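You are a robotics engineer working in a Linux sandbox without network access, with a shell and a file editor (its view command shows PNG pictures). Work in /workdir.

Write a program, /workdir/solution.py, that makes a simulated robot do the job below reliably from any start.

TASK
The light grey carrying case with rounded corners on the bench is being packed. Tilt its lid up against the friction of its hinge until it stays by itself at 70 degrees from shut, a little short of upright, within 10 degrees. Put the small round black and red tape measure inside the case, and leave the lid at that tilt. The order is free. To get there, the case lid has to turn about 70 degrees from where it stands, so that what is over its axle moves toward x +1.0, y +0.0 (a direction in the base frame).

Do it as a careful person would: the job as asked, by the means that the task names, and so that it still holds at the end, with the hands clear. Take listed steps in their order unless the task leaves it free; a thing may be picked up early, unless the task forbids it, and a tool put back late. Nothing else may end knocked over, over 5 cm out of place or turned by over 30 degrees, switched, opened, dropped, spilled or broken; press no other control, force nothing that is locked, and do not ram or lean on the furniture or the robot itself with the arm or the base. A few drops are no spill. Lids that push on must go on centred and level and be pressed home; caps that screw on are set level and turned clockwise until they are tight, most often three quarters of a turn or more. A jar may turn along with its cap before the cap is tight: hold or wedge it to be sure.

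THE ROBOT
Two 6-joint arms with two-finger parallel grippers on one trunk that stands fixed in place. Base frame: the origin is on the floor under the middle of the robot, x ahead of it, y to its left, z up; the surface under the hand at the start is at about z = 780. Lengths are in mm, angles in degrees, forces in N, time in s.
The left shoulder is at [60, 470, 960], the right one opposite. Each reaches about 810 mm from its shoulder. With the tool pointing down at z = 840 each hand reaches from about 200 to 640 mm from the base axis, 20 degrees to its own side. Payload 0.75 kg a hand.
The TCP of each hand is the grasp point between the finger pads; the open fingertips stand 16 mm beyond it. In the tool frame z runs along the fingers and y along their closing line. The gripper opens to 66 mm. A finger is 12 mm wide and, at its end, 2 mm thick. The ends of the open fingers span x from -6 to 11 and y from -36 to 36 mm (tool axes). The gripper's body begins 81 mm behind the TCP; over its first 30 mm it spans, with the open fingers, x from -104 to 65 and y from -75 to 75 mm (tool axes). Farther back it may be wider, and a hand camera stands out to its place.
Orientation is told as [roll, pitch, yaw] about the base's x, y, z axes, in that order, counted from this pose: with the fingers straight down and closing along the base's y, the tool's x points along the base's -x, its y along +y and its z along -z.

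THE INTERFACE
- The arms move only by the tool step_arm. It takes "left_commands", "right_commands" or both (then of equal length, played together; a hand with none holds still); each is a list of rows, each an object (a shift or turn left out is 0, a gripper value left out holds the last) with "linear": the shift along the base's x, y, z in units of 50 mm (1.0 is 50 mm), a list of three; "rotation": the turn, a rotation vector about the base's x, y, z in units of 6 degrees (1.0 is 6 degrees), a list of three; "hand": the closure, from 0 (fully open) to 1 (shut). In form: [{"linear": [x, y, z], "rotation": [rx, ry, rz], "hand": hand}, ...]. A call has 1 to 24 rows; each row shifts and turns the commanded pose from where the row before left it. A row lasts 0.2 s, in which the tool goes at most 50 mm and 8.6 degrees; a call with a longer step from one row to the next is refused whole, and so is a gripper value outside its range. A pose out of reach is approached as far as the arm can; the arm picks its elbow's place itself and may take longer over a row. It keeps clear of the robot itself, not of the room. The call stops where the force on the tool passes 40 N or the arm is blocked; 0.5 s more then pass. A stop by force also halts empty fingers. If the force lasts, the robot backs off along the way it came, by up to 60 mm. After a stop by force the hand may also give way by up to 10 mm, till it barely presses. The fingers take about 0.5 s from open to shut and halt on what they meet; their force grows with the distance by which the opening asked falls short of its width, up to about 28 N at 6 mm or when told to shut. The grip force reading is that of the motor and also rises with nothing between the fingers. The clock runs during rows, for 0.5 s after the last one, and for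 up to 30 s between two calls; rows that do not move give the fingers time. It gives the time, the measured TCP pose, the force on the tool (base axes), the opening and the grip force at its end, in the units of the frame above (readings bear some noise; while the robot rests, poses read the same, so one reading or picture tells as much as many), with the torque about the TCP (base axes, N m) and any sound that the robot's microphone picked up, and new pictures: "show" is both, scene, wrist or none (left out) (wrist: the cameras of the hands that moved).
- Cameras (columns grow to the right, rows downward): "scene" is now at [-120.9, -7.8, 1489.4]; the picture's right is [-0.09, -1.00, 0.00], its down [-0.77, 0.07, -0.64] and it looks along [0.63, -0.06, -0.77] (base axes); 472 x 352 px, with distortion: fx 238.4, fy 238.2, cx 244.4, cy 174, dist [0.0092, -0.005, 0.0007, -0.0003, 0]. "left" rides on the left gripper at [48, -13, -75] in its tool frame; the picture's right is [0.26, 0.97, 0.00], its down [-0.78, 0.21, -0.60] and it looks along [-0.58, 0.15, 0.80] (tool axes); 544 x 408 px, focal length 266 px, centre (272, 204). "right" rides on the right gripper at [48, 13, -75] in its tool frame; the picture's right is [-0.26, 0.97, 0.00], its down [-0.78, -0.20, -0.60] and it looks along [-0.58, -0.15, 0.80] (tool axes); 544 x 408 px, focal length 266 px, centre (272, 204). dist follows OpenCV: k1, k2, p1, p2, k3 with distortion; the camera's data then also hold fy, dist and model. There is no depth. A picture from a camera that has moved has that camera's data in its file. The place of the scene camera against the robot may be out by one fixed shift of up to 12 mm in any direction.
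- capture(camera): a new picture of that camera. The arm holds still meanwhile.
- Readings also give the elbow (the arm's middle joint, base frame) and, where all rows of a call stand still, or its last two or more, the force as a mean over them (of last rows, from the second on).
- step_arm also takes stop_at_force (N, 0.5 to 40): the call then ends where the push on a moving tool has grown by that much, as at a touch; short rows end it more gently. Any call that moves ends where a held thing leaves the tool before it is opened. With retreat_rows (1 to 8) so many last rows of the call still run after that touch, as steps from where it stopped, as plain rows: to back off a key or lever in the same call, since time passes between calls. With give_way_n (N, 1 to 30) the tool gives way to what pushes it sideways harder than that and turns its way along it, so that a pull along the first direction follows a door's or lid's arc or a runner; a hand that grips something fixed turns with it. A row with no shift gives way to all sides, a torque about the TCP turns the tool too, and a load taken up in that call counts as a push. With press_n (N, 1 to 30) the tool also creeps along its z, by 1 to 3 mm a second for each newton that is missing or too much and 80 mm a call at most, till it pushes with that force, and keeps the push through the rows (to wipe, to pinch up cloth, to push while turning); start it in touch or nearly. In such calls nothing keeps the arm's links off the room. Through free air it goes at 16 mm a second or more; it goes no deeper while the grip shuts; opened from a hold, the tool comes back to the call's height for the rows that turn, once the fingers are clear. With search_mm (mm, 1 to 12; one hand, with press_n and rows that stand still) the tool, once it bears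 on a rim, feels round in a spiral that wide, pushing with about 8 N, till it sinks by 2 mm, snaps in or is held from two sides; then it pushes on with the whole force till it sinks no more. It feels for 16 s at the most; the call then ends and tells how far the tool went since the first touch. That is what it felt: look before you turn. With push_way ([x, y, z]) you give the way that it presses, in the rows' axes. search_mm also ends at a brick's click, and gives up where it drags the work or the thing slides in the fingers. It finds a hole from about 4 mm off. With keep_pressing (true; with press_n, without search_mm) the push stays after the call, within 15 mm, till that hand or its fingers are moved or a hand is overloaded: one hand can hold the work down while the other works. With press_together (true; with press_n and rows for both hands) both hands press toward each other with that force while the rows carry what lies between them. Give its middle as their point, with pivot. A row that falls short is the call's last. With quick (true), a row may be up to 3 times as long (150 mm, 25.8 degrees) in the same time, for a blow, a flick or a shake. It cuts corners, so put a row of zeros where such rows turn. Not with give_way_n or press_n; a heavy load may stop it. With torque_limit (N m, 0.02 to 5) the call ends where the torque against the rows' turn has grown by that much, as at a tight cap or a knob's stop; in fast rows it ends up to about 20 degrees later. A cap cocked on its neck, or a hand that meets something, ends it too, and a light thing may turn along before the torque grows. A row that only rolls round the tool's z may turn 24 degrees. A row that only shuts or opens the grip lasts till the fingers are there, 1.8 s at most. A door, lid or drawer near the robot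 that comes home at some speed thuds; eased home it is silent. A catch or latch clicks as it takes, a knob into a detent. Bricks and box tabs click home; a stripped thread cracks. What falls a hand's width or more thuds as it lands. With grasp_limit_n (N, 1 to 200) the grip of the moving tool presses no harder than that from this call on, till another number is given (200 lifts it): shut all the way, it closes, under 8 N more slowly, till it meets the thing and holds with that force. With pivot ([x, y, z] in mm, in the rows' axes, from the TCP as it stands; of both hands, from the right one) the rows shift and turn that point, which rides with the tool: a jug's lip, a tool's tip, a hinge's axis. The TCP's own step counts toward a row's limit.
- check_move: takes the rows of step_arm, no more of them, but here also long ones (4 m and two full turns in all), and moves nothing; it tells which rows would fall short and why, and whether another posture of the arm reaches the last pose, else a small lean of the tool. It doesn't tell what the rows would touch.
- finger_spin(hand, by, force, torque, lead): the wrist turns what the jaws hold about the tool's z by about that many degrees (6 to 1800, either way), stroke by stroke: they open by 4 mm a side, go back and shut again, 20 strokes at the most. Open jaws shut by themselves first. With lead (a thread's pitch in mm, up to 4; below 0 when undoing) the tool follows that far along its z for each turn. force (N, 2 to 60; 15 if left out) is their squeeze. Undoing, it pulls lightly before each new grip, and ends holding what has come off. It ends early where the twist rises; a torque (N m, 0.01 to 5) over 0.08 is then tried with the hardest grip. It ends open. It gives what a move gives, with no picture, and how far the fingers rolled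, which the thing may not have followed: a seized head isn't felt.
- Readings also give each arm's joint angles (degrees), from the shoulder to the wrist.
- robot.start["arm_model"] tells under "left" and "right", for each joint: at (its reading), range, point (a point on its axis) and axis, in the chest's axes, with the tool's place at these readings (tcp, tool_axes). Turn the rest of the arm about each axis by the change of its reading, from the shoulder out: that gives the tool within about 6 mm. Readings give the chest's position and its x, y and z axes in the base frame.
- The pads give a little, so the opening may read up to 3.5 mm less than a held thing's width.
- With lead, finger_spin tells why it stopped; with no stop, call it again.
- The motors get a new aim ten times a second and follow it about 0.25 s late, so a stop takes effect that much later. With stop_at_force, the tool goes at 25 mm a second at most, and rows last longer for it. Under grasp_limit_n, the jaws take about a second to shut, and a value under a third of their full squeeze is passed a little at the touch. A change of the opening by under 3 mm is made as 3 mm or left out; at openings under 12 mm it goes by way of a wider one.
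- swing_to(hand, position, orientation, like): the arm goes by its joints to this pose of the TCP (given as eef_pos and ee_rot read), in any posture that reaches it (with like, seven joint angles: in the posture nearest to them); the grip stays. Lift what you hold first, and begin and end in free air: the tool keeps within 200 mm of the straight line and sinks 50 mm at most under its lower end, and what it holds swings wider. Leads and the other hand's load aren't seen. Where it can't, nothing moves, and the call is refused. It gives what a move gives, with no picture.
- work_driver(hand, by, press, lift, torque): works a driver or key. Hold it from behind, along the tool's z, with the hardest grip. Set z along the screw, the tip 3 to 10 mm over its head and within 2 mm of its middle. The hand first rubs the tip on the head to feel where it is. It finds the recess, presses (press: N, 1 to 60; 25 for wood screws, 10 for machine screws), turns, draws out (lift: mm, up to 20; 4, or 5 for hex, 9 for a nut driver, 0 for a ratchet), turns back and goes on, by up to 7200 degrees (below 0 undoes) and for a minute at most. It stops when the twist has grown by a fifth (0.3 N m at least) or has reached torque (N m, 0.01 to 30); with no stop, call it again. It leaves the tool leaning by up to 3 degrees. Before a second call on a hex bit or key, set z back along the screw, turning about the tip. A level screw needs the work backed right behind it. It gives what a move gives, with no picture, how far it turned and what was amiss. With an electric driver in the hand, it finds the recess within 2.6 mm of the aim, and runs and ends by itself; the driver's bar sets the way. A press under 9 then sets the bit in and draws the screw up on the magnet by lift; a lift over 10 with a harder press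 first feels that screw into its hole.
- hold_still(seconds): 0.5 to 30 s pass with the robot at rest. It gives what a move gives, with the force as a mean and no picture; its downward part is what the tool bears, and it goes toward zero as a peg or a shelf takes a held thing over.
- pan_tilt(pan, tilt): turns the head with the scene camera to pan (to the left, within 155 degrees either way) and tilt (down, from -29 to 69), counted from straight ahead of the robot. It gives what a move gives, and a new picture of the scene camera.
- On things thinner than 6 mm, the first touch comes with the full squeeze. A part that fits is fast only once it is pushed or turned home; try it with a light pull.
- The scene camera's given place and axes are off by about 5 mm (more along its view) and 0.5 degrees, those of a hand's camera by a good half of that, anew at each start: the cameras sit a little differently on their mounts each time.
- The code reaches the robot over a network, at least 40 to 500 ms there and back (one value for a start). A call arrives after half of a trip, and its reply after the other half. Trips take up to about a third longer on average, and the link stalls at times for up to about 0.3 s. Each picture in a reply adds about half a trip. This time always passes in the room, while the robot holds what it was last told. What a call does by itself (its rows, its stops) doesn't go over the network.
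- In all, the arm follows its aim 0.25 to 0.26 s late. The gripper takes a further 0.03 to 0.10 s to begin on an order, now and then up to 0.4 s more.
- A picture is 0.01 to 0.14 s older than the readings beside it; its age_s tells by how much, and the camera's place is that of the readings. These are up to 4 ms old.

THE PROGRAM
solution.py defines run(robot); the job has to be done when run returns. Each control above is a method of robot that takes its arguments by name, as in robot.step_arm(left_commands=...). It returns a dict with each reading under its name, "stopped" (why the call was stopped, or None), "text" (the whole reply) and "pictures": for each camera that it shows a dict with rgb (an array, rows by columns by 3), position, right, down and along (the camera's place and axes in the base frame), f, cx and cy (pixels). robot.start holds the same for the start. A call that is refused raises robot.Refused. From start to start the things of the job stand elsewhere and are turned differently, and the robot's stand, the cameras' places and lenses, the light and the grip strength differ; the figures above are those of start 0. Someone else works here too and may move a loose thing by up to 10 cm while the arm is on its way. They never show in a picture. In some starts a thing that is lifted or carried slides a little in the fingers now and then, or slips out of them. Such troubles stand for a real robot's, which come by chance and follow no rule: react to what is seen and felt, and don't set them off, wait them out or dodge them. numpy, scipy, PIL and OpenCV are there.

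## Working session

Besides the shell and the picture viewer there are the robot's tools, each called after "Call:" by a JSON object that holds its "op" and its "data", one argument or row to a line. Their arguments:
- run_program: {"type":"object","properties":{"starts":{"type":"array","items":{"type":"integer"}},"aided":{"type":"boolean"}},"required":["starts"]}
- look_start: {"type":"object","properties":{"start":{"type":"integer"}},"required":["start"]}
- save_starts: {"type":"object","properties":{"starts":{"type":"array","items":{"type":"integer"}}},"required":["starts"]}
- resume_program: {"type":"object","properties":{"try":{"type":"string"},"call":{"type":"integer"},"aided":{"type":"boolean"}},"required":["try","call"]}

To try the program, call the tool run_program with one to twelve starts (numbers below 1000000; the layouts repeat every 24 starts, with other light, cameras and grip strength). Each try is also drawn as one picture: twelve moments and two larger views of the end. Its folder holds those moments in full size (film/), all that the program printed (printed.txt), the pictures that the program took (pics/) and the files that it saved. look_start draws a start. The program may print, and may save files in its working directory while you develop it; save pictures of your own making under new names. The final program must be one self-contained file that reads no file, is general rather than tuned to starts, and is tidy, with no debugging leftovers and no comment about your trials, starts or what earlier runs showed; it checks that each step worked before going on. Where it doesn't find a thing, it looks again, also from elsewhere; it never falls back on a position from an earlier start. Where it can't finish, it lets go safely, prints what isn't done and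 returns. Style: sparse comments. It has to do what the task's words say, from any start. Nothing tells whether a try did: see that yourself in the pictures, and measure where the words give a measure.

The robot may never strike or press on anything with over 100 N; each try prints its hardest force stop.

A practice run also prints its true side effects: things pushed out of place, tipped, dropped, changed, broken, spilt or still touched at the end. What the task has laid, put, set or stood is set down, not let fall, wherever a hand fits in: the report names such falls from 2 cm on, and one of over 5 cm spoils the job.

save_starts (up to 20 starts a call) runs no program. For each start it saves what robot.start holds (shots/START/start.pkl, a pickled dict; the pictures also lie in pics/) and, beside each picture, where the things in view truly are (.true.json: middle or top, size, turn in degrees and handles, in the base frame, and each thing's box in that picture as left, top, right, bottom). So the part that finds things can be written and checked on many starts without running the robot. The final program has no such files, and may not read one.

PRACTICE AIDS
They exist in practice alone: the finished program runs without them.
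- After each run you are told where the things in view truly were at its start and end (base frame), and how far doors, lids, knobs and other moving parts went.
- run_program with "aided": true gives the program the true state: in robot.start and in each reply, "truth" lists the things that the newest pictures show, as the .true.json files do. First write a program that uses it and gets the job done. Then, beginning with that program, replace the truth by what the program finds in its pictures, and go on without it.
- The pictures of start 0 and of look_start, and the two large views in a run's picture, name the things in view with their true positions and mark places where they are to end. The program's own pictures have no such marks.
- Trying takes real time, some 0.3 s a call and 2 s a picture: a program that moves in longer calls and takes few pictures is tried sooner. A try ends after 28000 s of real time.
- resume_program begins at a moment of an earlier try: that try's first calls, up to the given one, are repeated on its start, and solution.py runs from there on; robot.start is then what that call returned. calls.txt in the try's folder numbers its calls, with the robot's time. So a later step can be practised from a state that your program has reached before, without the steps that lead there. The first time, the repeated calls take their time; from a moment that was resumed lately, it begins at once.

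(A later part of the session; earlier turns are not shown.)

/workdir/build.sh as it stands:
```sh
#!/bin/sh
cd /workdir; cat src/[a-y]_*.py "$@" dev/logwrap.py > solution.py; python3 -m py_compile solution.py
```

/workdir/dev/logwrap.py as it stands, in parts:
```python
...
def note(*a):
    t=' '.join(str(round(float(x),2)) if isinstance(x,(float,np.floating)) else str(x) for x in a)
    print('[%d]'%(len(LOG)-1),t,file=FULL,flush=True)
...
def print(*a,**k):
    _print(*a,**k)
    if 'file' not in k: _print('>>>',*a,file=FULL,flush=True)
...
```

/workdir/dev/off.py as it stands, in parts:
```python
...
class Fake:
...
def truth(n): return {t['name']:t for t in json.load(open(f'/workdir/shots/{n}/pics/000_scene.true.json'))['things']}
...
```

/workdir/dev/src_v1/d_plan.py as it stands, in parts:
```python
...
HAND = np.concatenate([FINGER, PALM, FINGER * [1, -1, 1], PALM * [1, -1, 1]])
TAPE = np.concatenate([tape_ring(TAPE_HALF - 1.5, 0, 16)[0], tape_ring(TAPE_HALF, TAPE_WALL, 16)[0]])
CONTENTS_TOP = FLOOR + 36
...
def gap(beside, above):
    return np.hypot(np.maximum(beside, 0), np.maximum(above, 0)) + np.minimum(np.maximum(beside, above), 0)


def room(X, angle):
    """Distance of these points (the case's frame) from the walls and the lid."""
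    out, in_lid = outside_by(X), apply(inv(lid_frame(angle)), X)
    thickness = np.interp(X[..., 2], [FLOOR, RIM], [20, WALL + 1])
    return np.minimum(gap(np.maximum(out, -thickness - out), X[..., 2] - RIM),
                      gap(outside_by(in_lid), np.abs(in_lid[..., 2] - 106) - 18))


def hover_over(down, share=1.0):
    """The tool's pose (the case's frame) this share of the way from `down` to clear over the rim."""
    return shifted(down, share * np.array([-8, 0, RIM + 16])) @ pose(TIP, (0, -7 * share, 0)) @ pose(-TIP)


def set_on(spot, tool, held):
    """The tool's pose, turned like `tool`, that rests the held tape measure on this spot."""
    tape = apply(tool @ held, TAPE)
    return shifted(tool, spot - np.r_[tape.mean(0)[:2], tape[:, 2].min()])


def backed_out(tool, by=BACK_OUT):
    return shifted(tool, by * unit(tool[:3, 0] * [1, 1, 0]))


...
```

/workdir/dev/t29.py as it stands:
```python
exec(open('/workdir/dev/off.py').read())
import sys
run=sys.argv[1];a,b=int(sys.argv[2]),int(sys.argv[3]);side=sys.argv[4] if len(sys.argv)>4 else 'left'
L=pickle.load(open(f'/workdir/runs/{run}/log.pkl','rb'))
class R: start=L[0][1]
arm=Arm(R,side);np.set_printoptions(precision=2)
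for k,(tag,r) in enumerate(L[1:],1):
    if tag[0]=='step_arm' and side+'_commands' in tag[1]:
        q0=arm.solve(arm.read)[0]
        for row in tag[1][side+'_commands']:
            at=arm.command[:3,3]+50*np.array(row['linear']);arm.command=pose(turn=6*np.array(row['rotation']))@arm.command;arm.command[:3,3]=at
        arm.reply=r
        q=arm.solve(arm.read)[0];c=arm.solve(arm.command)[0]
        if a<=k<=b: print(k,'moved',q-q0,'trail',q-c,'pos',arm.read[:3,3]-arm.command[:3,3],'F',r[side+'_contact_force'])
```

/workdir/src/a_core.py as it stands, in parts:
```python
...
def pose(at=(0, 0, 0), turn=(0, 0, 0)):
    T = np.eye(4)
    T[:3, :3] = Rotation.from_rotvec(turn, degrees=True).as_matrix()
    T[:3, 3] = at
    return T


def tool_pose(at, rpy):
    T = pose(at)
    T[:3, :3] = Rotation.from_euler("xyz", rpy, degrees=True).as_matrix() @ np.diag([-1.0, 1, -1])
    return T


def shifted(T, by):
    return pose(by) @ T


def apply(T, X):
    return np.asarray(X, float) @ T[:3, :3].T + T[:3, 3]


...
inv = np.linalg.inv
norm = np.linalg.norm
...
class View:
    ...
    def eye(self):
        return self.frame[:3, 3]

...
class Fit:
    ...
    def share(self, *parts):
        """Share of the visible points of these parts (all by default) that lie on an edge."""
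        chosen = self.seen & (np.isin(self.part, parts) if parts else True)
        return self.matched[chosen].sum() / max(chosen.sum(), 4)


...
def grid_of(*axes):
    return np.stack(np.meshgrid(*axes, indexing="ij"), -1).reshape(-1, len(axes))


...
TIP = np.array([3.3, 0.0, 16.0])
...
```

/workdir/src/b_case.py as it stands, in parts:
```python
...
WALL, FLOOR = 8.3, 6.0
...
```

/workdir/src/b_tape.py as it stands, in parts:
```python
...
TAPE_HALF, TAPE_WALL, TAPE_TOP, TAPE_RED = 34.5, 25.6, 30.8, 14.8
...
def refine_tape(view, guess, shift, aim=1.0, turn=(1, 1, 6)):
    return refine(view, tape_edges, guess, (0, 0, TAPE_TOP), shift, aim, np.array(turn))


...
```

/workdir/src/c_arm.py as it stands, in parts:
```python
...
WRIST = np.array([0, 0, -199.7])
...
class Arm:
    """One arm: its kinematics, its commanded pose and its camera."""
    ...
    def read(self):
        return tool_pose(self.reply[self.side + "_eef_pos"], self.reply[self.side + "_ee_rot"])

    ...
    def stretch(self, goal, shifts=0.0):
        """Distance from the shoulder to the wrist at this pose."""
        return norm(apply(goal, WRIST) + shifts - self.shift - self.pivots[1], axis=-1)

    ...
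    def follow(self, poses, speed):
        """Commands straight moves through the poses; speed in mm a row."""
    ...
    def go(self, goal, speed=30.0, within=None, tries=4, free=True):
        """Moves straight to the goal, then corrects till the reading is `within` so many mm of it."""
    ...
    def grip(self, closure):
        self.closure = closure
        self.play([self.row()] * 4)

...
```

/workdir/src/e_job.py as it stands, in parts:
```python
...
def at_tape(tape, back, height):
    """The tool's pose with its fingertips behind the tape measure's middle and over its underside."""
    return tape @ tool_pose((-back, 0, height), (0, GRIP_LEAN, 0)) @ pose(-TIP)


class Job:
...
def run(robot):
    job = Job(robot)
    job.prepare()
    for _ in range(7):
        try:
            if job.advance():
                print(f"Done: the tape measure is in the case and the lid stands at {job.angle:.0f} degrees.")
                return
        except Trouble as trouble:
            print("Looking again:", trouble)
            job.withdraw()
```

View /workdir/runs/014_start4/film.png

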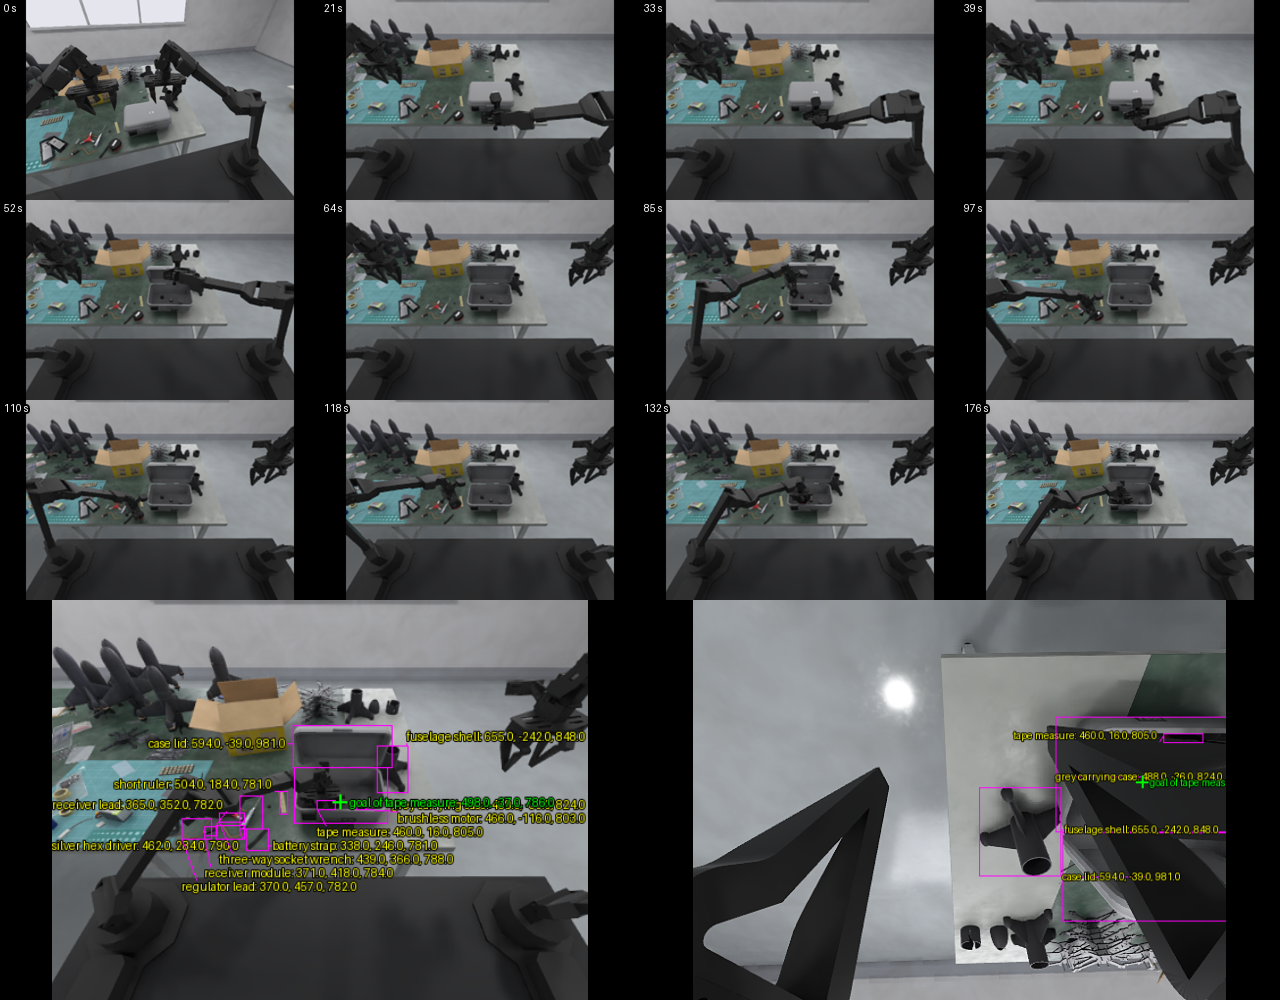

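```bash
cd /workdir; python3 dev/t29.py 013_start4 0 50 | cut -c1-150; echo; python3 dev/t29.py 013_start2 0 70| cut -c1-150; python3 - <<'E'
import pickle
L=pickle.load(open('/workdir/runs/013_start4/log.pkl','rb'))
print(L[61][1]['text']); print(list(L[61][1].keys()))
E
```

```text
1 moved [-44.8  -36.35  51.26   1.1  -15.22 -59.26] trail [-1.26  0.99 -1.22  0.99  1.28 -0.77] pos [1.75 1.73 1.88] F [11.3, -4.4, 10.3]
29 moved [ 29.17  31.79  -3.57   1.55 -37.47  -8.34] trail [-0.8  -1.12  1.41  1.03  0.42 -0.53] pos [-3.63  7.75  0.78] F [-10.0, 11.1, -2.1]
31 moved [  1.53  22.79 -27.68  -0.94   8.04 -23.05] trail [-0.71 -0.78  1.33  1.35  0.36 -0.61] pos [-2.72  5.98 -0.06] F [-16.7, 17.3, -4.1]
33 moved [  0.09 -37.46  51.77  -5.82  -7.14  26.9 ] trail [-0.59  0.77 -0.25  1.15  0.74 -1.08] pos [-1.27  0.91 -3.51] F [10.5, -11.7, -1.9]
35 moved [ -2.46   9.89  -1.26   1.63 -15.05  -8.65] trail [-0.54 -1.41  1.12  1.11  1.06 -1.33] pos [-6.23  6.73  3.59] F [-10.4, 7.7, 0.8]
37 moved [  0.02   5.63   7.28   0.27 -13.63  -0.6 ] trail [-0.79 -1.54  0.66  1.52  0.73 -1.56] pos [-1.65  3.99  7.01] F [1.4, -1.5, 6.8]
38 moved [ 0.03  0.31 -1.12  0.12  1.03 -0.18] trail [-0.83 -1.36  0.97  1.75  0.96 -1.87] pos [-4.27  6.19  4.44] F [-7.3, 7.9, 2.6]
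40 moved [-0.01  4.49  1.88  0.24 -6.63 -0.63] trail [-0.78 -1.61  0.78  2.11  0.61 -2.37] pos [-2.06  3.15  7.29] F [1.7, -1.9, 7.0]
42 moved [ 0.14  1.82 -2.58  0.08  0.66 -0.14] trail [-1.02 -1.46  1.53  2.55  0.16 -3.19] pos [-4.62  6.69  3.67] F [-9.3, 10.5, 2.6]
43 moved [ 0.31  0.05 -0.46 -0.81  0.62  1.13] trail [-0.73  0.71  1.32  1.73  0.33 -2.06] pos [ -8.16   9.86 -10.67] F [-0.9, 2.2, -10.2]
44 moved [-0.28 -0.   -0.08  0.    0.08  0.02] trail [-0.63  0.71  0.61  2.12  0.49 -2.63] pos [-6.05  5.67 -7.81] F [8.6, -9.7, -7.0]
46 moved [ 0.13  1.73 -2.83  0.06  1.1  -0.05] trail [-1.03 -1.42  1.58  2.08 -0.02 -2.7 ] pos [-3.57  7.25  3.5 ] F [-10.1, 10.5, 3.6]
48 moved [ 0.03  0.08 -0.14 -0.02  0.07  0.14] trail [-1.   -1.35  1.44  2.06  0.04 -2.56] pos [-3.27  6.75  3.5 ] F [-8.2, 9.0, 4.4]
49 moved [-0.03 -2.08 -0.84  0.14  3.42 -0.35] trail [-0.71  1.12  1.32  1.84  0.25 -2.42] pos [ -8.69   9.48 -14.08] F [-1.0, -0.1, -13.3]

28 moved [ 48.94  36.55  -4.94   0.31 -41.01  -0.87] trail [ 0.05 -0.47  1.29 -0.02 -0.17  0.42] pos [-3.45  3.47 -3.37] F [-9.0, 12.6, -2.3]
30 moved [ -2.35  27.01 -37.42   6.75  13.26 -19.9 ] trail [ 0.14 -0.83  2.47  0.08 -1.31  0.35] pos [-3.19  0.98 -4.89] F [-20.9, 21.3, -6.1]
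32 moved [ -3.09 -38.84  60.11  -4.41 -12.96  21.21] trail [ 0.3   1.14  0.71  0.02 -0.44 -0.16] pos [ -2.87  -0.08 -11.03] F [12.3, -12.5, 0.8]
34 moved [ -3.69  10.68  -4.88   4.43 -11.89 -23.06] trail [-0.01 -0.65  1.44  0.35 -0.27 -0.11] pos [-5.5   3.35 -2.06] F [-10.9, 9.6, 1.0]
36 moved [ -0.28   4.81   6.43  -0.16 -11.27  -1.49] trail [ 0.09 -0.59  0.6   0.4  -0.14 -0.08] pos [-2.77  0.02  1.88] F [2.9, -1.9, 5.7]
38 moved [ 0.01  3.95  1.42  0.02 -5.55  0.12] trail [-0.03 -0.59  0.62  0.17 -0.29 -0.02] pos [-1.31  0.97  1.93] F [3.7, -1.7, 5.8]
40 moved [ 0.65  1.75 -3.21  0.31  1.95 -0.31] trail [-0.   -0.46  1.23  0.25 -0.4  -0.14] pos [-4.64  3.25 -1.64] F [-11.6, 9.1, 1.7]
41 moved [-0.32 -0.02  0.36  0.13 -0.75 -0.07] trail [ 0.22  1.57  0.71  0.32 -0.54 -0.39] pos [ -6.83   2.63 -15.15] F [11.1, -10.0, -5.2]
42 moved [ 0.03 -0.02 -0.5  -0.18  0.68  0.31] trail [ 0.17  1.55  0.94  0.26 -0.15 -0.15] pos [ -8.62   4.7  -16.22] F [-2.8, 2.0, -8.1]
44 moved [ 0.56  1.58 -2.49 -0.21  0.72  0.67] trail [-0.1  -0.67  1.64  0.16 -0.91 -0.53] pos [-4.04  4.28 -1.61] F [-10.6, 11.0, 1.9]
46 moved [ 0.06  0.14 -0.23  0.    0.16  0.67] trail [-0.04 -0.54  1.41  0.17 -0.75  0.14] pos [-3.94  3.48 -1.71] F [-9.2, 9.1, 2.3]
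47 moved [-0.06 -1.61 -0.64 -0.39  2.84  0.33] trail [-0.01  1.96  1.45  0.2  -0.71 -0.33] pos [ -8.66   6.97 -22.19] F [-1.1, 0.0, -10.6]
49 moved [ 0.01 -9.02 -7.74 -1.01 16.72  1.52] trail [ 0.07  2.06  1.2   0.05 -0.64 -0.02] pos [ -3.9    2.54 -22.64] F [0.8, -0.7, -10.0]
50 moved [ 12.49  -1.15   5.4  -22.69 -15.15  86.28] trail [ 0.24 -0.26  1.49 -0.74 -0.61  0.66] pos [-3.45  3.94 -5.39] F [-8.5, 14.7, -3.0]
52 moved [  2.16  32.97 -55.1    4.29  22.69  -6.1 ] trail [ 0.24 -0.14  2.07 -0.73 -0.65  0.85] pos [ -2.7    3.41 -10.08] F [-18.0, 26.4, -4.7]
54 moved [-0.12  0.03 -1.41 -0.08  0.44 -0.36] trail [ 0.38  2.66  1.56 -0.38 -0.36  0.5 ] pos [ -5.02   2.   -38.13] F [-1.6, 1.0, -10.5]
55 moved [-1.56  4.86  1.    3.34 -4.31 -1.14] trail [ 0.42 -0.37  2.22 -0.79 -1.    0.76] pos [-4.21  1.91 -8.13] F [-16.0, 21.7, -1.5]
57 moved [-0.73  3.63 -1.11  2.04 -0.53 -1.03] trail [ 0.41 -0.72  3.04 -0.72 -1.14  0.77] pos [-5.7   3.68 -8.92] F [-16.3, 21.9, 1.5]
58 moved [-0.02  0.72 -1.77  0.03  0.33 -0.11] trail [ 0.23 -0.28  2.33 -0.54 -0.76  0.54] pos [ -4.19   4.08 -10.09] F [-9.8, 11.7, 1.0]
59 moved [-0.2   1.41 -0.93  0.63 -0.22 -0.67] trail [ 0.45 -0.56  2.19 -0.79 -0.72  0.44] pos [-4.77  2.22 -6.  ] F [-6.8, 8.1, 3.5]
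60 moved [-0.11  0.1  -0.14  0.21 -0.07 -0.07] trail [ 0.34 -0.46  2.05 -0.59 -0.79  0.37] pos [-4.07  2.12 -6.3 ] F [-7.0, 9.4, 3.3]
61 moved [ 0.6  -1.71  3.8  -0.1  -1.81  0.87] trail [ 0.08  2.42  0.99 -0.3  -0.2   0.19] pos [ -5.32   7.15 -32.36] F [21.6, -29.5, -4.9]
62 moved [ 1.08 -5.53  2.93 -2.81  1.09  1.65] trail [ 0.06  2.21  1.34 -0.4  -0.76 -0.01] pos [ -3.06   5.1  -31.48] F [19.9, -27.6, -2.4]
63 moved [ 2.6  -7.86 -1.42 -5.64  6.28  2.61] trail [ 0.11  2.03  2.17 -0.34 -0.93  0.35] pos [ -1.68   2.17 -34.16] F [1.4, -1.0, -7.8]
64 moved [ -4.08 -28.73  52.64  -1.21 -22.42   3.31] trail [ 0.42  2.09  0.19 -0.73  0.2   0.86] pos [ -2.33   0.62 -18.41] F [10.7, -13.9, -0.8]
65 moved [-37.03 -35.6   -4.13  19.6   55.03 -61.96] trail [ 0.25  0.83  0.77 -0.05 -0.42  0.44] pos [ 2.65 -1.72 -7.46] F [1.8, -2.2, -7.1]
67 moved [ 32.12  39.25 -15.     0.41 -29.96  -2.66] trail [-0.07 -0.44  1.48 -0.07 -0.39  0.13] pos [-2.51  4.08 -4.3 ] F [-10.6, 12.9, -3.4]
69 moved [-32.19 -39.58  14.69  -0.2   30.39   2.79] trail [ 0.19  0.56  0.84  0.07 -0.28  0.2 ] pos [ 1.17 -1.43 -6.54] F [1.8, -2.9, -7.5]
time: 136.2
left_eef_pos: [458.8, 20.4, 811.7]
left_ee_rot: [-0.9, -10.0, -8.0]
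left_contact_force: [-17.7, 19.9, 4.6]
left_wrist_torque: [0.46, 0.18, 0.06]
left_width: 65.3
left_grip_force: 19.4
left_joint angles: [50.4, 55.7, 0.0, 48.0, -6.5, 68.3, 44.3]
left_elbow: [239.1, 253.1, 1079.9]
right_eef_pos: [281.0, -400.6, 1164.6]
right_ee_rot: [0.1, 2.4, 14.9]
right_contact_force: [0.9, 0.9, -0.2]
right_wrist_torque: [-0.03, -0.02, 0.02]
right_width: 65.9
right_grip_force: 0.0
right_joint angles: [17.3, -19.1, 0.0, 89.4, 0.2, 112.2, 2.4]
right_elbow: [20.0, -483.2, 1263.0]
left joints allow a turn about the tool's z of: [220.0, -130.0]
chest position: [-0.0, -0.0, 960.2]
chest axes: [[1.0, 0.0, 0.0], [0.0, 1.0, 0.0], [0.0, 0.0, 1.0]]
head pan, tilt: [0.1, 48.0]
['stopped', 'text', 'time', 'left_eef_pos', 'left_ee_rot', 'left_contact_force', 'left_wrist_torque', 'left_width', 'left_grip_force', 'left_joint angles', 'left_elbow', 'right_eef_pos', 'right_ee_rot', 'right_contact_force', 'right_wrist_torque', 'right_width', 'right_grip_force', 'right_joint angles', 'right_elbow', "left joints allow a turn about the tool's z of", 'chest position', 'chest axes', 'head pan, tilt', 'truth', 'pictures']
```

```bash
cd /workdir; cat > dev/x1.py <<'E'
REPLAY=('/workdir/runs/013_start4/log.pkl',61)
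def swung(T, by, down):
    return shifted(T @ pose(WRIST, (0, by, 0)) @ pose(-WRIST), (0, 0, -down))
def let_go(self):
    arm=self.left
    held=self.held
    tape=arm.pose@self.held
    self.held=None
    arm.grip(0)
    start=arm.pose
    def look():
        note('rel',apply(arm.pose,TIP)-apply(start,TIP))
        v=arm.look()
        for g in (tape,arm.pose@held):
            t,f=refine_tape(v,g,3,0.7,(4,4,4))
            note('t',apply(inv(t)@arm.pose,TIP),f.share(),f.matched.sum())
    arm.follow([swung(arm.command,0.8,0),swung(arm.command,3,5)],2)
    look()
    arm.go(shifted(backed_out(arm.pose,2),(0,0,18)),6,within=5)
    look()
    raise SystemExit
Job.let_go=let_go
E
./build.sh dev/x1.py
```

```text
(no output)
```

Call:
{"op": "resume_program", "data": {
  "try": "013_start4",
  "call": 61,
  "aided": true
}}

```text
start 4: the program ran to its end; ended at 174 s after 5 calls; force stops 0; side effects: tape measure is still touched; picture: runs/015_start4/film.png
truly, at the start (base frame, mm): case lid middle [492.0, -40.0, 894.0], turned to -0.0 degrees (shut 0.0, open 105.0); tape measure middle [359.0, 186.0, 796.0], turned 129.0 degrees; battery strap middle [338.0, 246.0, 781.0], its own corners [[381.0, 227.0, 781.0], [307.0, 279.0, 781.0], [296.0, 267.0, 779.0], [371.0, 215.0, 780.0]], 100% lying open; grey carrying case middle [483.0, -40.0, 824.0], turned 0.0 degrees
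truly, at the end (base frame, mm): case lid middle [594.0, -39.0, 981.0], turned to 69.2 degrees (shut 0.0, open 105.0); tape measure middle [465.0, 17.0, 818.0], turned 180.0 degrees; grey carrying case middle [488.0, -36.0, 824.0], turned -1.0 degrees; brushless motor middle [529.0, 23.0, 803.0], turned 95.0 degrees; brushless motor middle [498.0, -47.0, 803.0], turned 55.0 degrees; brushless motor middle [466.0, -116.0, 803.0], turned 15.0 degrees; short ruler middle [504.0, 184.0, 781.0], turned -166.0 degrees; battery strap middle [338.0, 246.0, 781.0], its own corners [[381.0, 227.0, 781.0], [307.0, 279.0, 781.0], [296.0, 267.0, 779.0], [371.0, 215.0, 781.0]], 100% lying open; silver hex driver middle [462.0, 284.0, 790.0], turned -14.0 degrees; fuselage shell middle [655.0, -242.0, 848.0], turned -152.0 degrees; three-way socket wrench middle [439.0, 366.0, 788.0], turned 112.0 degrees; receiver lead middle [365.0, 352.0, 782.0]; receiver module middle [371.0, 418.0, 784.0], turned 120.0 degrees; receiver aerial middle [900.0, -50.0, 782.0], turned 180.0 degrees; regulator lead middle [370.0, 457.0, 782.0]
truly, parts that move: case lid turns from 0 (shut) to 105 (open) degrees: -0 at the start, -0 to 69.8 on the way, 69.2 at the end
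```

```bash
cd /workdir; sed -n '/ down /,$p' runs/015_start4/full.txt | cut -c1-150
```

```text
[61] down [-0.7 -0.2  1.1]
[62]     t 167.8 l [461.2, 18.7, 811.6] [-1.3, -10.2, -7.9] F [-9.1, 10.5, 3.9] w 65.9 0.7 q [50, 56, 47, -6, 68, 44]  
[62]    TRUE case lid [594.0, -39.0, 981.0] None None 69.3
[62]    TRUE tape measure [470.0, 15.0, 803.0] -180.0 2 None
[63]     t 170.3 l [457.0, 21.4, 810.8] [-1.6, -8.0, -8.1] F [-4.2, 8.3, 5.9] w 66.2 0.1 q [50, 56, 47, -4, 70, 43]  
[63]    TRUE case lid [594.0, -39.0, 981.0] None None 69.2
[63]    TRUE tape measure [465.0, 17.0, 802.0] -180.0 2 None
[63] rel [-4.7  2.5 -0.5]
[64] t [-13.9   0.2  10. ] 0.86 84
[64] t [-13.9   0.1  10. ] 0.9 88
[65]     t 173.4 l [456.2, 21.5, 825.4] [-1.6, -8.0, -8.4] F [12.8, -13.8, -8.3] w 66.2 0.3 q [50, 55, 47, -4, 71, 42]  
[65]    TRUE tape measure [465.0, 17.0, 818.0] 180.0 2 None
[65] rel [-5.6  2.5 14.1]
[66] t [-14.4   0.2  10.4] 0.9 88
[66] t [-13.9   0.1  10. ] 0.92 90
```

```bash
cd /workdir; python3 - <<'E'
s=open('dev/x1.py').read()
s=s.replace("""    arm.follow([swung(arm.command,0.8,0),swung(arm.command,3,5)],2)
    look()
""","""    for _ in range(7):
        arm.follow([swung(arm.command,1.5,7)],3)
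        note('step',apply(arm.pose,TIP)-apply(start,TIP))
        if (apply(arm.pose,TIP)-apply(start,TIP))[2]<-5: break
    look()
""")
open('dev/x1.py','w').write(s)
E
./build.sh dev/x1.py
```

```text
(no output)
```

Call:
{"op": "resume_program", "data": {
  "try": "013_start4",
  "call": 61,
  "aided": true
}}

```text
start 4: the program ran to its end; ended at 185 s after 11 calls; force stops 0; side effects: tape measure is still touched; picture: runs/016_start4/film.png
truly, at the start (base frame, mm): case lid middle [492.0, -40.0, 894.0], turned to -0.0 degrees (shut 0.0, open 105.0); tape measure middle [359.0, 186.0, 796.0], turned 129.0 degrees; battery strap middle [338.0, 246.0, 781.0], its own corners [[381.0, 227.0, 781.0], [307.0, 279.0, 781.0], [296.0, 267.0, 779.0], [371.0, 215.0, 780.0]], 100% lying open; grey carrying case middle [483.0, -40.0, 824.0], turned 0.0 degrees
truly, at the end (base frame, mm): case lid middle [593.0, -39.0, 981.0], turned to 69.0 degrees (shut 0.0, open 105.0); tape measure middle [459.0, 16.0, 817.0], turned -180.0 degrees; grey carrying case middle [488.0, -36.0, 824.0], turned -1.0 degrees; brushless motor middle [529.0, 23.0, 803.0], turned 95.0 degrees; brushless motor middle [498.0, -47.0, 803.0], turned 55.0 degrees; brushless motor middle [466.0, -116.0, 803.0], turned 15.0 degrees; short ruler middle [504.0, 184.0, 781.0], turned -166.0 degrees; battery strap middle [338.0, 246.0, 781.0], its own corners [[381.0, 227.0, 781.0], [307.0, 279.0, 781.0], [296.0, 267.0, 779.0], [371.0, 215.0, 781.0]], 100% lying open; silver hex driver middle [462.0, 284.0, 790.0], turned -14.0 degrees; fuselage shell middle [655.0, -242.0, 848.0], turned -152.0 degrees; three-way socket wrench middle [439.0, 366.0, 788.0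], turned 112.0 degrees; receiver lead middle [365.0, 352.0, 782.0]; receiver module middle [371.0, 418.0, 784.0], turned 120.0 degrees; regulator lead middle [370.0, 457.0, 782.0]
truly, parts that move: case lid turns from 0 (shut) to 105 (open) degrees: -0 at the start, -0 to 69.8 on the way, 69 at the end
```

```bash
cd /workdir; sed -n '/ down /,$p' runs/016_start4/full.txt | cut -c1-150
```

```text
[61] down [-0.7 -0.2  1.1]
[62]     t 167.8 l [461.2, 18.7, 811.6] [-1.3, -10.2, -7.9] F [-9.1, 10.5, 3.9] w 65.9 0.7 q [50, 56, 47, -6, 68, 44]  
[62]    TRUE case lid [594.0, -39.0, 981.0] None None 69.3
[62]    TRUE tape measure [470.0, 15.0, 803.0] -180.0 2 None
[63]     t 169.7 l [461.0, 19.1, 811.3] [-1.8, -9.6, -7.8] F [0.7, 1.1, 7.7] w 66.2 0.0 q [50, 56, 47, -6, 68, 44]  
[63]    TRUE case lid [594.0, -39.0, 981.0] None None 69.2
[63] step [-0.3  0.2 -0.1]
[64]     t 171.5 l [460.0, 19.6, 810.4] [-2.0, -9.2, -8.1] F [-1.8, 5.4, 10.3] w 66.2 0.1 q [50, 56, 48, -5, 68, 43]  
[64]    TRUE tape measure [469.0, 15.0, 803.0] 180.0 2 None
[64] step [-1.3  0.7 -0.9]
[65]     t 173.3 l [458.4, 20.2, 810.2] [-2.3, -8.5, -7.9] F [9.4, -6.8, 15.6] w 66.2 0.2 q [50, 56, 48, -4, 68, 43]  
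[65]    TRUE tape measure [467.0, 15.0, 802.0] -180.0 2 None
[65] step [-3.   1.2 -0.9]
[66]     t 175.2 l [457.6, 20.4, 809.4] [-2.8, -7.9, -8.1] F [19.1, -16.0, 21.6] w 66.2 0.4 q [50, 56, 48, -3, 68, 42]  
[66]    TRUE case lid [594.0, -39.0, 981.0] None None 69.1
[66]    TRUE tape measure [466.0, 15.0, 802.0] 180.0 2 None
[66] step [-3.9  1.2 -1.5]
[67]     t 176.8 l [456.4, 20.6, 809.6] [-3.2, -7.2, -7.9] F [2.6, 2.7, 23.1] w 66.2 0.6 q [49, 56, 48, -2, 69, 42]  
[67]    TRUE tape measure [465.0, 15.0, 802.0] -180.0 2 None
[67] step [-5.2  1.3 -1.1]
[68]     t 178.4 l [453.4, 20.7, 809.5] [-3.6, -6.0, -7.9] F [2.2, 4.4, 25.6] w 66.2 0.2 q [49, 56, 48, -1, 69, 41]  
[68]    TRUE tape measure [462.0, 15.0, 802.0] -180.0 2 None
[68] step [-8.5  1.3 -1. ]
[69]     t 180.1 l [452.2, 20.8, 809.3] [-4.2, -5.2, -7.9] F [-6.8, 17.9, 28.5] w 66.2 0.6 q [49, 56, 48, 0, 70, 41]  
[69]    TRUE tape measure [461.0, 15.0, 803.0] -180.0 2 None
[69] step [-9.8  1.2 -1. ]
[69] rel [-9.8  1.2 -1. ]
[70] t [-14.8  -0.1   9.3] 0.85 82
[70] t [-14.7  -0.1   9.2] 0.9 86
[71]     t 184.2 l [450.3, 20.8, 822.9] [-4.1, -5.0, -8.2] F [12.7, -15.0, -8.4] w 66.2 0.4 q [49, 55, 48, 0, 71, 41]  
[71]    TRUE case lid [593.0, -39.0, 981.0] None None 69.0
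[71]    TRUE tape measure [459.0, 16.0, 817.0] -180.0 2 None
[71] rel [-11.9   1.1  12.6]
[72] t [-15.   -0.1   9.5] 0.92 88
[72] t [-14.7  -0.1   9.2] 0.9 86
```

```bash
cd /workdir; cat > dev/t30.py <<'E'
exec(open('/workdir/dev/off.py').read())
from collections import Counter
print(Counter(tuple(truth(n)['case lid']['centre'][:2]) for n in range(24)))
arm=Arm(Fake(0),'left')
cells=grid_of(np.arange(-90,91,3.),np.arange(-138,139,3.))
taken=np.concatenate([cells[norm(cells-m,axis=1)<17] for m in((0,-10),(31,60),(-32,-79))])
things=cKDTree(taken)
held=inv(at_tape(np.eye(4),13.3,9.5))
spots=grid_of(np.arange(-54,55,3.0),np.arange(-102,103,3.0),[FLOOR]);spots=spots[things.query(spots[:,:2])[0]>TAPE_HALF+4]
for c in((498,-38),(498,-88),(549,-37),(549,-88)):
    case=pose((*c,780),(0,0,-1));print(c)
    for lim in (575,585,594):
      for roll in (0,-3,-6):
        best=[]
        for pitch in np.arange(-28,1,4):
            for yaw in np.arange(-90,21,10):
                tool=set_on(np.zeros(3),tool_pose((0,0,0),(0,pitch,yaw))@pose(turn=(-roll,0,0)),held)
                st=np.maximum(*(arm.stretch(case@T,spots@case[:3,:3].T) for T in(tool,hover_over(tool))))
                near=st<lim
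                if not near.any(): continue
                X=spots[near,None]+np.r_[apply(tool@held,TAPE),apply(tool,HAND),apply(backed_out(tool),HAND)]
                low=X[0,:,2]<CONTENTS_TOP+10
                clear=np.minimum(room(X,70).min(1),gap(things.query(X[:,low,:2])[0],X[:,low,2]-CONTENTS_TOP).min(1))
                k=clear.argmax();best.append((round(clear[k],1),int(pitch),int(yaw),spots[near][k][:2].tolist(),int(st[near][k])))
        print('  lim',lim,'roll',roll,[(float(b[0]),)+b[1:] for b in sorted(best,reverse=True)[:3]])
E
python3 dev/t30.py
```

```text
Counter({(492.0, -90.0): 13, (492.0, -40.0): 9, (542.0, -40.0): 2})
(498, -38)
  lim 575 roll 0 [(13.0, -8, 0, [-33.0, 66.0], 574), (11.5, -12, 0, [-30.0, 66.0], 567), (8.8, -16, 0, [-27.0, 48.0], 574)]
  lim 575 roll -3 [(13.5, -8, 0, [-33.0, 57.0], 573), (12.3, -12, 0, [-30.0, 48.0], 572), (12.1, -4, 0, [-36.0, 66.0], 574)]
  lim 575 roll -6 [(15.7, -4, 0, [-36.0, 57.0], 573), (14.6, -8, 0, [-33.0, 48.0], 571), (12.2, -12, 0, [-30.0, 48.0], 564)]
  lim 585 roll 0 [(15.0, -4, 0, [-36.0, 66.0], 583), (13.8, -8, 0, [-33.0, 54.0], 583), (12.5, -12, 0, [-30.0, 48.0], 581)]
  lim 585 roll -3 [(15.9, -4, 0, [-36.0, 54.0], 583), (14.7, -8, 0, [-33.0, 48.0], 580), (14.3, 0, 0, [-42.0, 63.0], 583)]
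  lim 585 roll -6 [(18.2, 0, 0, [-39.0, 54.0], 583), (16.9, -4, 0, [-36.0, 48.0], 579), (14.6, -8, 0, [-33.0, 48.0], 571)]
  lim 594 roll 0 [(18.0, 0, 0, [-39.0, 63.0], 593), (16.0, -4, 0, [-36.0, 54.0], 592), (14.6, -8, 0, [-33.0, 48.0], 588)]
  lim 594 roll -3 [(18.1, 0, 0, [-39.0, 54.0], 591), (16.9, -4, 0, [-36.0, 48.0], 588), (14.7, -8, 0, [-33.0, 48.0], 580)]
  lim 594 roll -6 [(18.2, 0, 0, [-39.0, 48.0], 588), (16.9, -4, 0, [-36.0, 48.0], 579), (14.6, -8, 0, [-33.0, 48.0], 571)]
(498, -88)
  lim 575 roll 0 [(4.7, -24, -90, [-24.0, 69.0], 573), (4.1, -28, -90, [-24.0, 66.0], 566), (-0.3, -20, -80, [-24.0, 69.0], 573)]
  lim 575 roll -3 [(5.6, -28, -90, [-30.0, 60.0], 574), (2.8, -24, -80, [-24.0, 63.0], 572), (2.7, -24, 0, [-24.0, 69.0], 573)]
  lim 575 roll -6 [(4.2, -24, 0, [-24.0, 57.0], 574), (3.6, -20, 0, [-27.0, 66.0], 573), (2.0, -28, -80, [-27.0, 54.0], 573)]
  lim 585 roll 0 [(5.9, -20, -90, [-27.0, 66.0], 582), (4.7, -24, -90, [-24.0, 69.0], 573), (4.1, -28, -90, [-24.0, 66.0], 566)]
  lim 585 roll -3 [(5.9, -24, -90, [-30.0, 63.0], 581), (5.6, -28, -90, [-30.0, 60.0], 574), (5.5, -20, 0, [-24.0, 69.0], 581)]
  lim 585 roll -6 [(7.7, -16, 0, [-27.0, 63.0], 584), (6.1, -28, -90, [-33.0, 60.0], 580), (5.8, -20, 0, [-27.0, 54.0], 583)]
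  lim 594 roll 0 [(6.8, -16, -90, [-27.0, 69.0], 590), (6.2, -20, 0, [-27.0, 66.0], 591), (5.9, -20, -90, [-27.0, 66.0], 582)]
  lim 594 roll -3 [(7.8, -16, 0, [-27.0, 66.0], 591), (6.8, -20, -90, [-30.0, 66.0], 588), (6.4, -20, 0, [-27.0, 54.0], 592)]
  lim 594 roll -6 [(9.3, -12, 0, [-30.0, 63.0], 591), (8.7, -16, 0, [-27.0, 54.0], 591), (6.8, -12, -10, [-27.0, 60.0], 591)]
(549, -37)
  lim 575 roll 0 [(4.8, -24, 0, [-24.0, 66.0], 574), (4.1, -28, -90, [-24.0, 66.0], 574), (2.2, -28, 0, [-24.0, 57.0], 572)]
  lim 575 roll -3 [(5.5, -20, 0, [-24.0, 69.0], 573), (4.3, -24, 0, [-24.0, 66.0], 566), (1.8, -28, -80, [-24.0, 57.0], 572)]
  lim 575 roll -6 [(5.8, -20, 0, [-27.0, 54.0], 574), (4.3, -16, 0, [-30.0, 66.0], 573), (4.3, -24, 0, [-24.0, 45.0], 574)]
  lim 585 roll 0 [(6.9, -20, 0, [-27.0, 63.0], 584), (4.8, -24, 0, [-24.0, 54.0], 583), (4.7, -24, -90, [-24.0, 69.0], 580)]
  lim 585 roll -3 [(7.8, -16, 0, [-27.0, 66.0], 583), (6.4, -20, 0, [-27.0, 54.0], 582), (5.6, -28, -90, [-30.0, 60.0], 581)]
  lim 585 roll -6 [(8.7, -16, 0, [-27.0, 54.0], 584), (7.2, -12, 0, [-33.0, 63.0], 584), (5.8, -20, 0, [-27.0, 42.0], 583)]
  lim 594 roll 0 [(8.6, -16, 0, [-27.0, 69.0], 589), (7.1, -20, 0, [-27.0, 51.0], 593), (5.9, -20, -90, [-27.0, 66.0], 587)]
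  lim 594 roll -3 [(11.2, -12, 0, [-30.0, 63.0], 593), (8.5, -16, 0, [-27.0, 54.0], 592), (6.4, -20, 0, [-27.0, 42.0], 591)]
  lim 594 roll -6 [(11.7, -12, 0, [-30.0, 54.0], 592), (8.7, -16, 0, [-27.0, 54.0], 584), (8.3, -8, 0, [-36.0, 63.0], 592)]
(549, -88)
  lim 575 roll 0 [(-3.0, -28, -20, [-39.0, 63.0], 573), (-3.4, -28, -10, [-45.0, 78.0], 570), (-3.6, -28, -30, [-24.0, 66.0], 573)]
  lim 575 roll -3 [(-2.5, -28, -10, [-45.0, 63.0], 574), (-3.0, -28, -20, [-27.0, 69.0], 571), (-3.5, -24, -40, [-33.0, 69.0], 573)]
  lim 575 roll -6 [(-2.6, -28, -10, [-33.0, 63.0], 574), (-3.0, -28, -20, [-39.0, 48.0], 574), (-3.5, -28, 10, [-45.0, 87.0], 573)]
  lim 585 roll 0 [(-2.5, -28, -10, [-36.0, 72.0], 580), (-2.5, -28, -80, [-24.0, 84.0], 579), (-3.0, -28, 0, [-54.0, 72.0], 583)]
  lim 585 roll -3 [(-2.5, -28, -10, [-45.0, 63.0], 574), (-2.7, -28, -20, [-27.0, 54.0], 582), (-3.0, -24, -30, [-36.0, 54.0], 583)]
  lim 585 roll -6 [(-0.9, -28, -10, [-24.0, 60.0], 582), (-2.0, -28, -30, [-24.0, 45.0], 582), (-2.6, -24, -10, [-30.0, 66.0], 584)]
  lim 594 roll 0 [(-2.1, -28, -10, [-36.0, 57.0], 592), (-2.1, -28, -80, [-24.0, 63.0], 592), (-2.3, -28, 0, [-45.0, 66.0], 593)]
  lim 594 roll -3 [(-1.3, -28, -80, [-24.0, 75.0], 592), (-1.7, -28, -10, [-24.0, 57.0], 592), (-2.1, -28, 0, [-24.0, 72.0], 592)]
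  lim 594 roll -6 [(0.0, -28, 0, [-24.0, 60.0], 593), (-0.9, -28, -10, [-24.0, 48.0], 591), (-1.2, -24, 0, [-27.0, 69.0], 593)]
```

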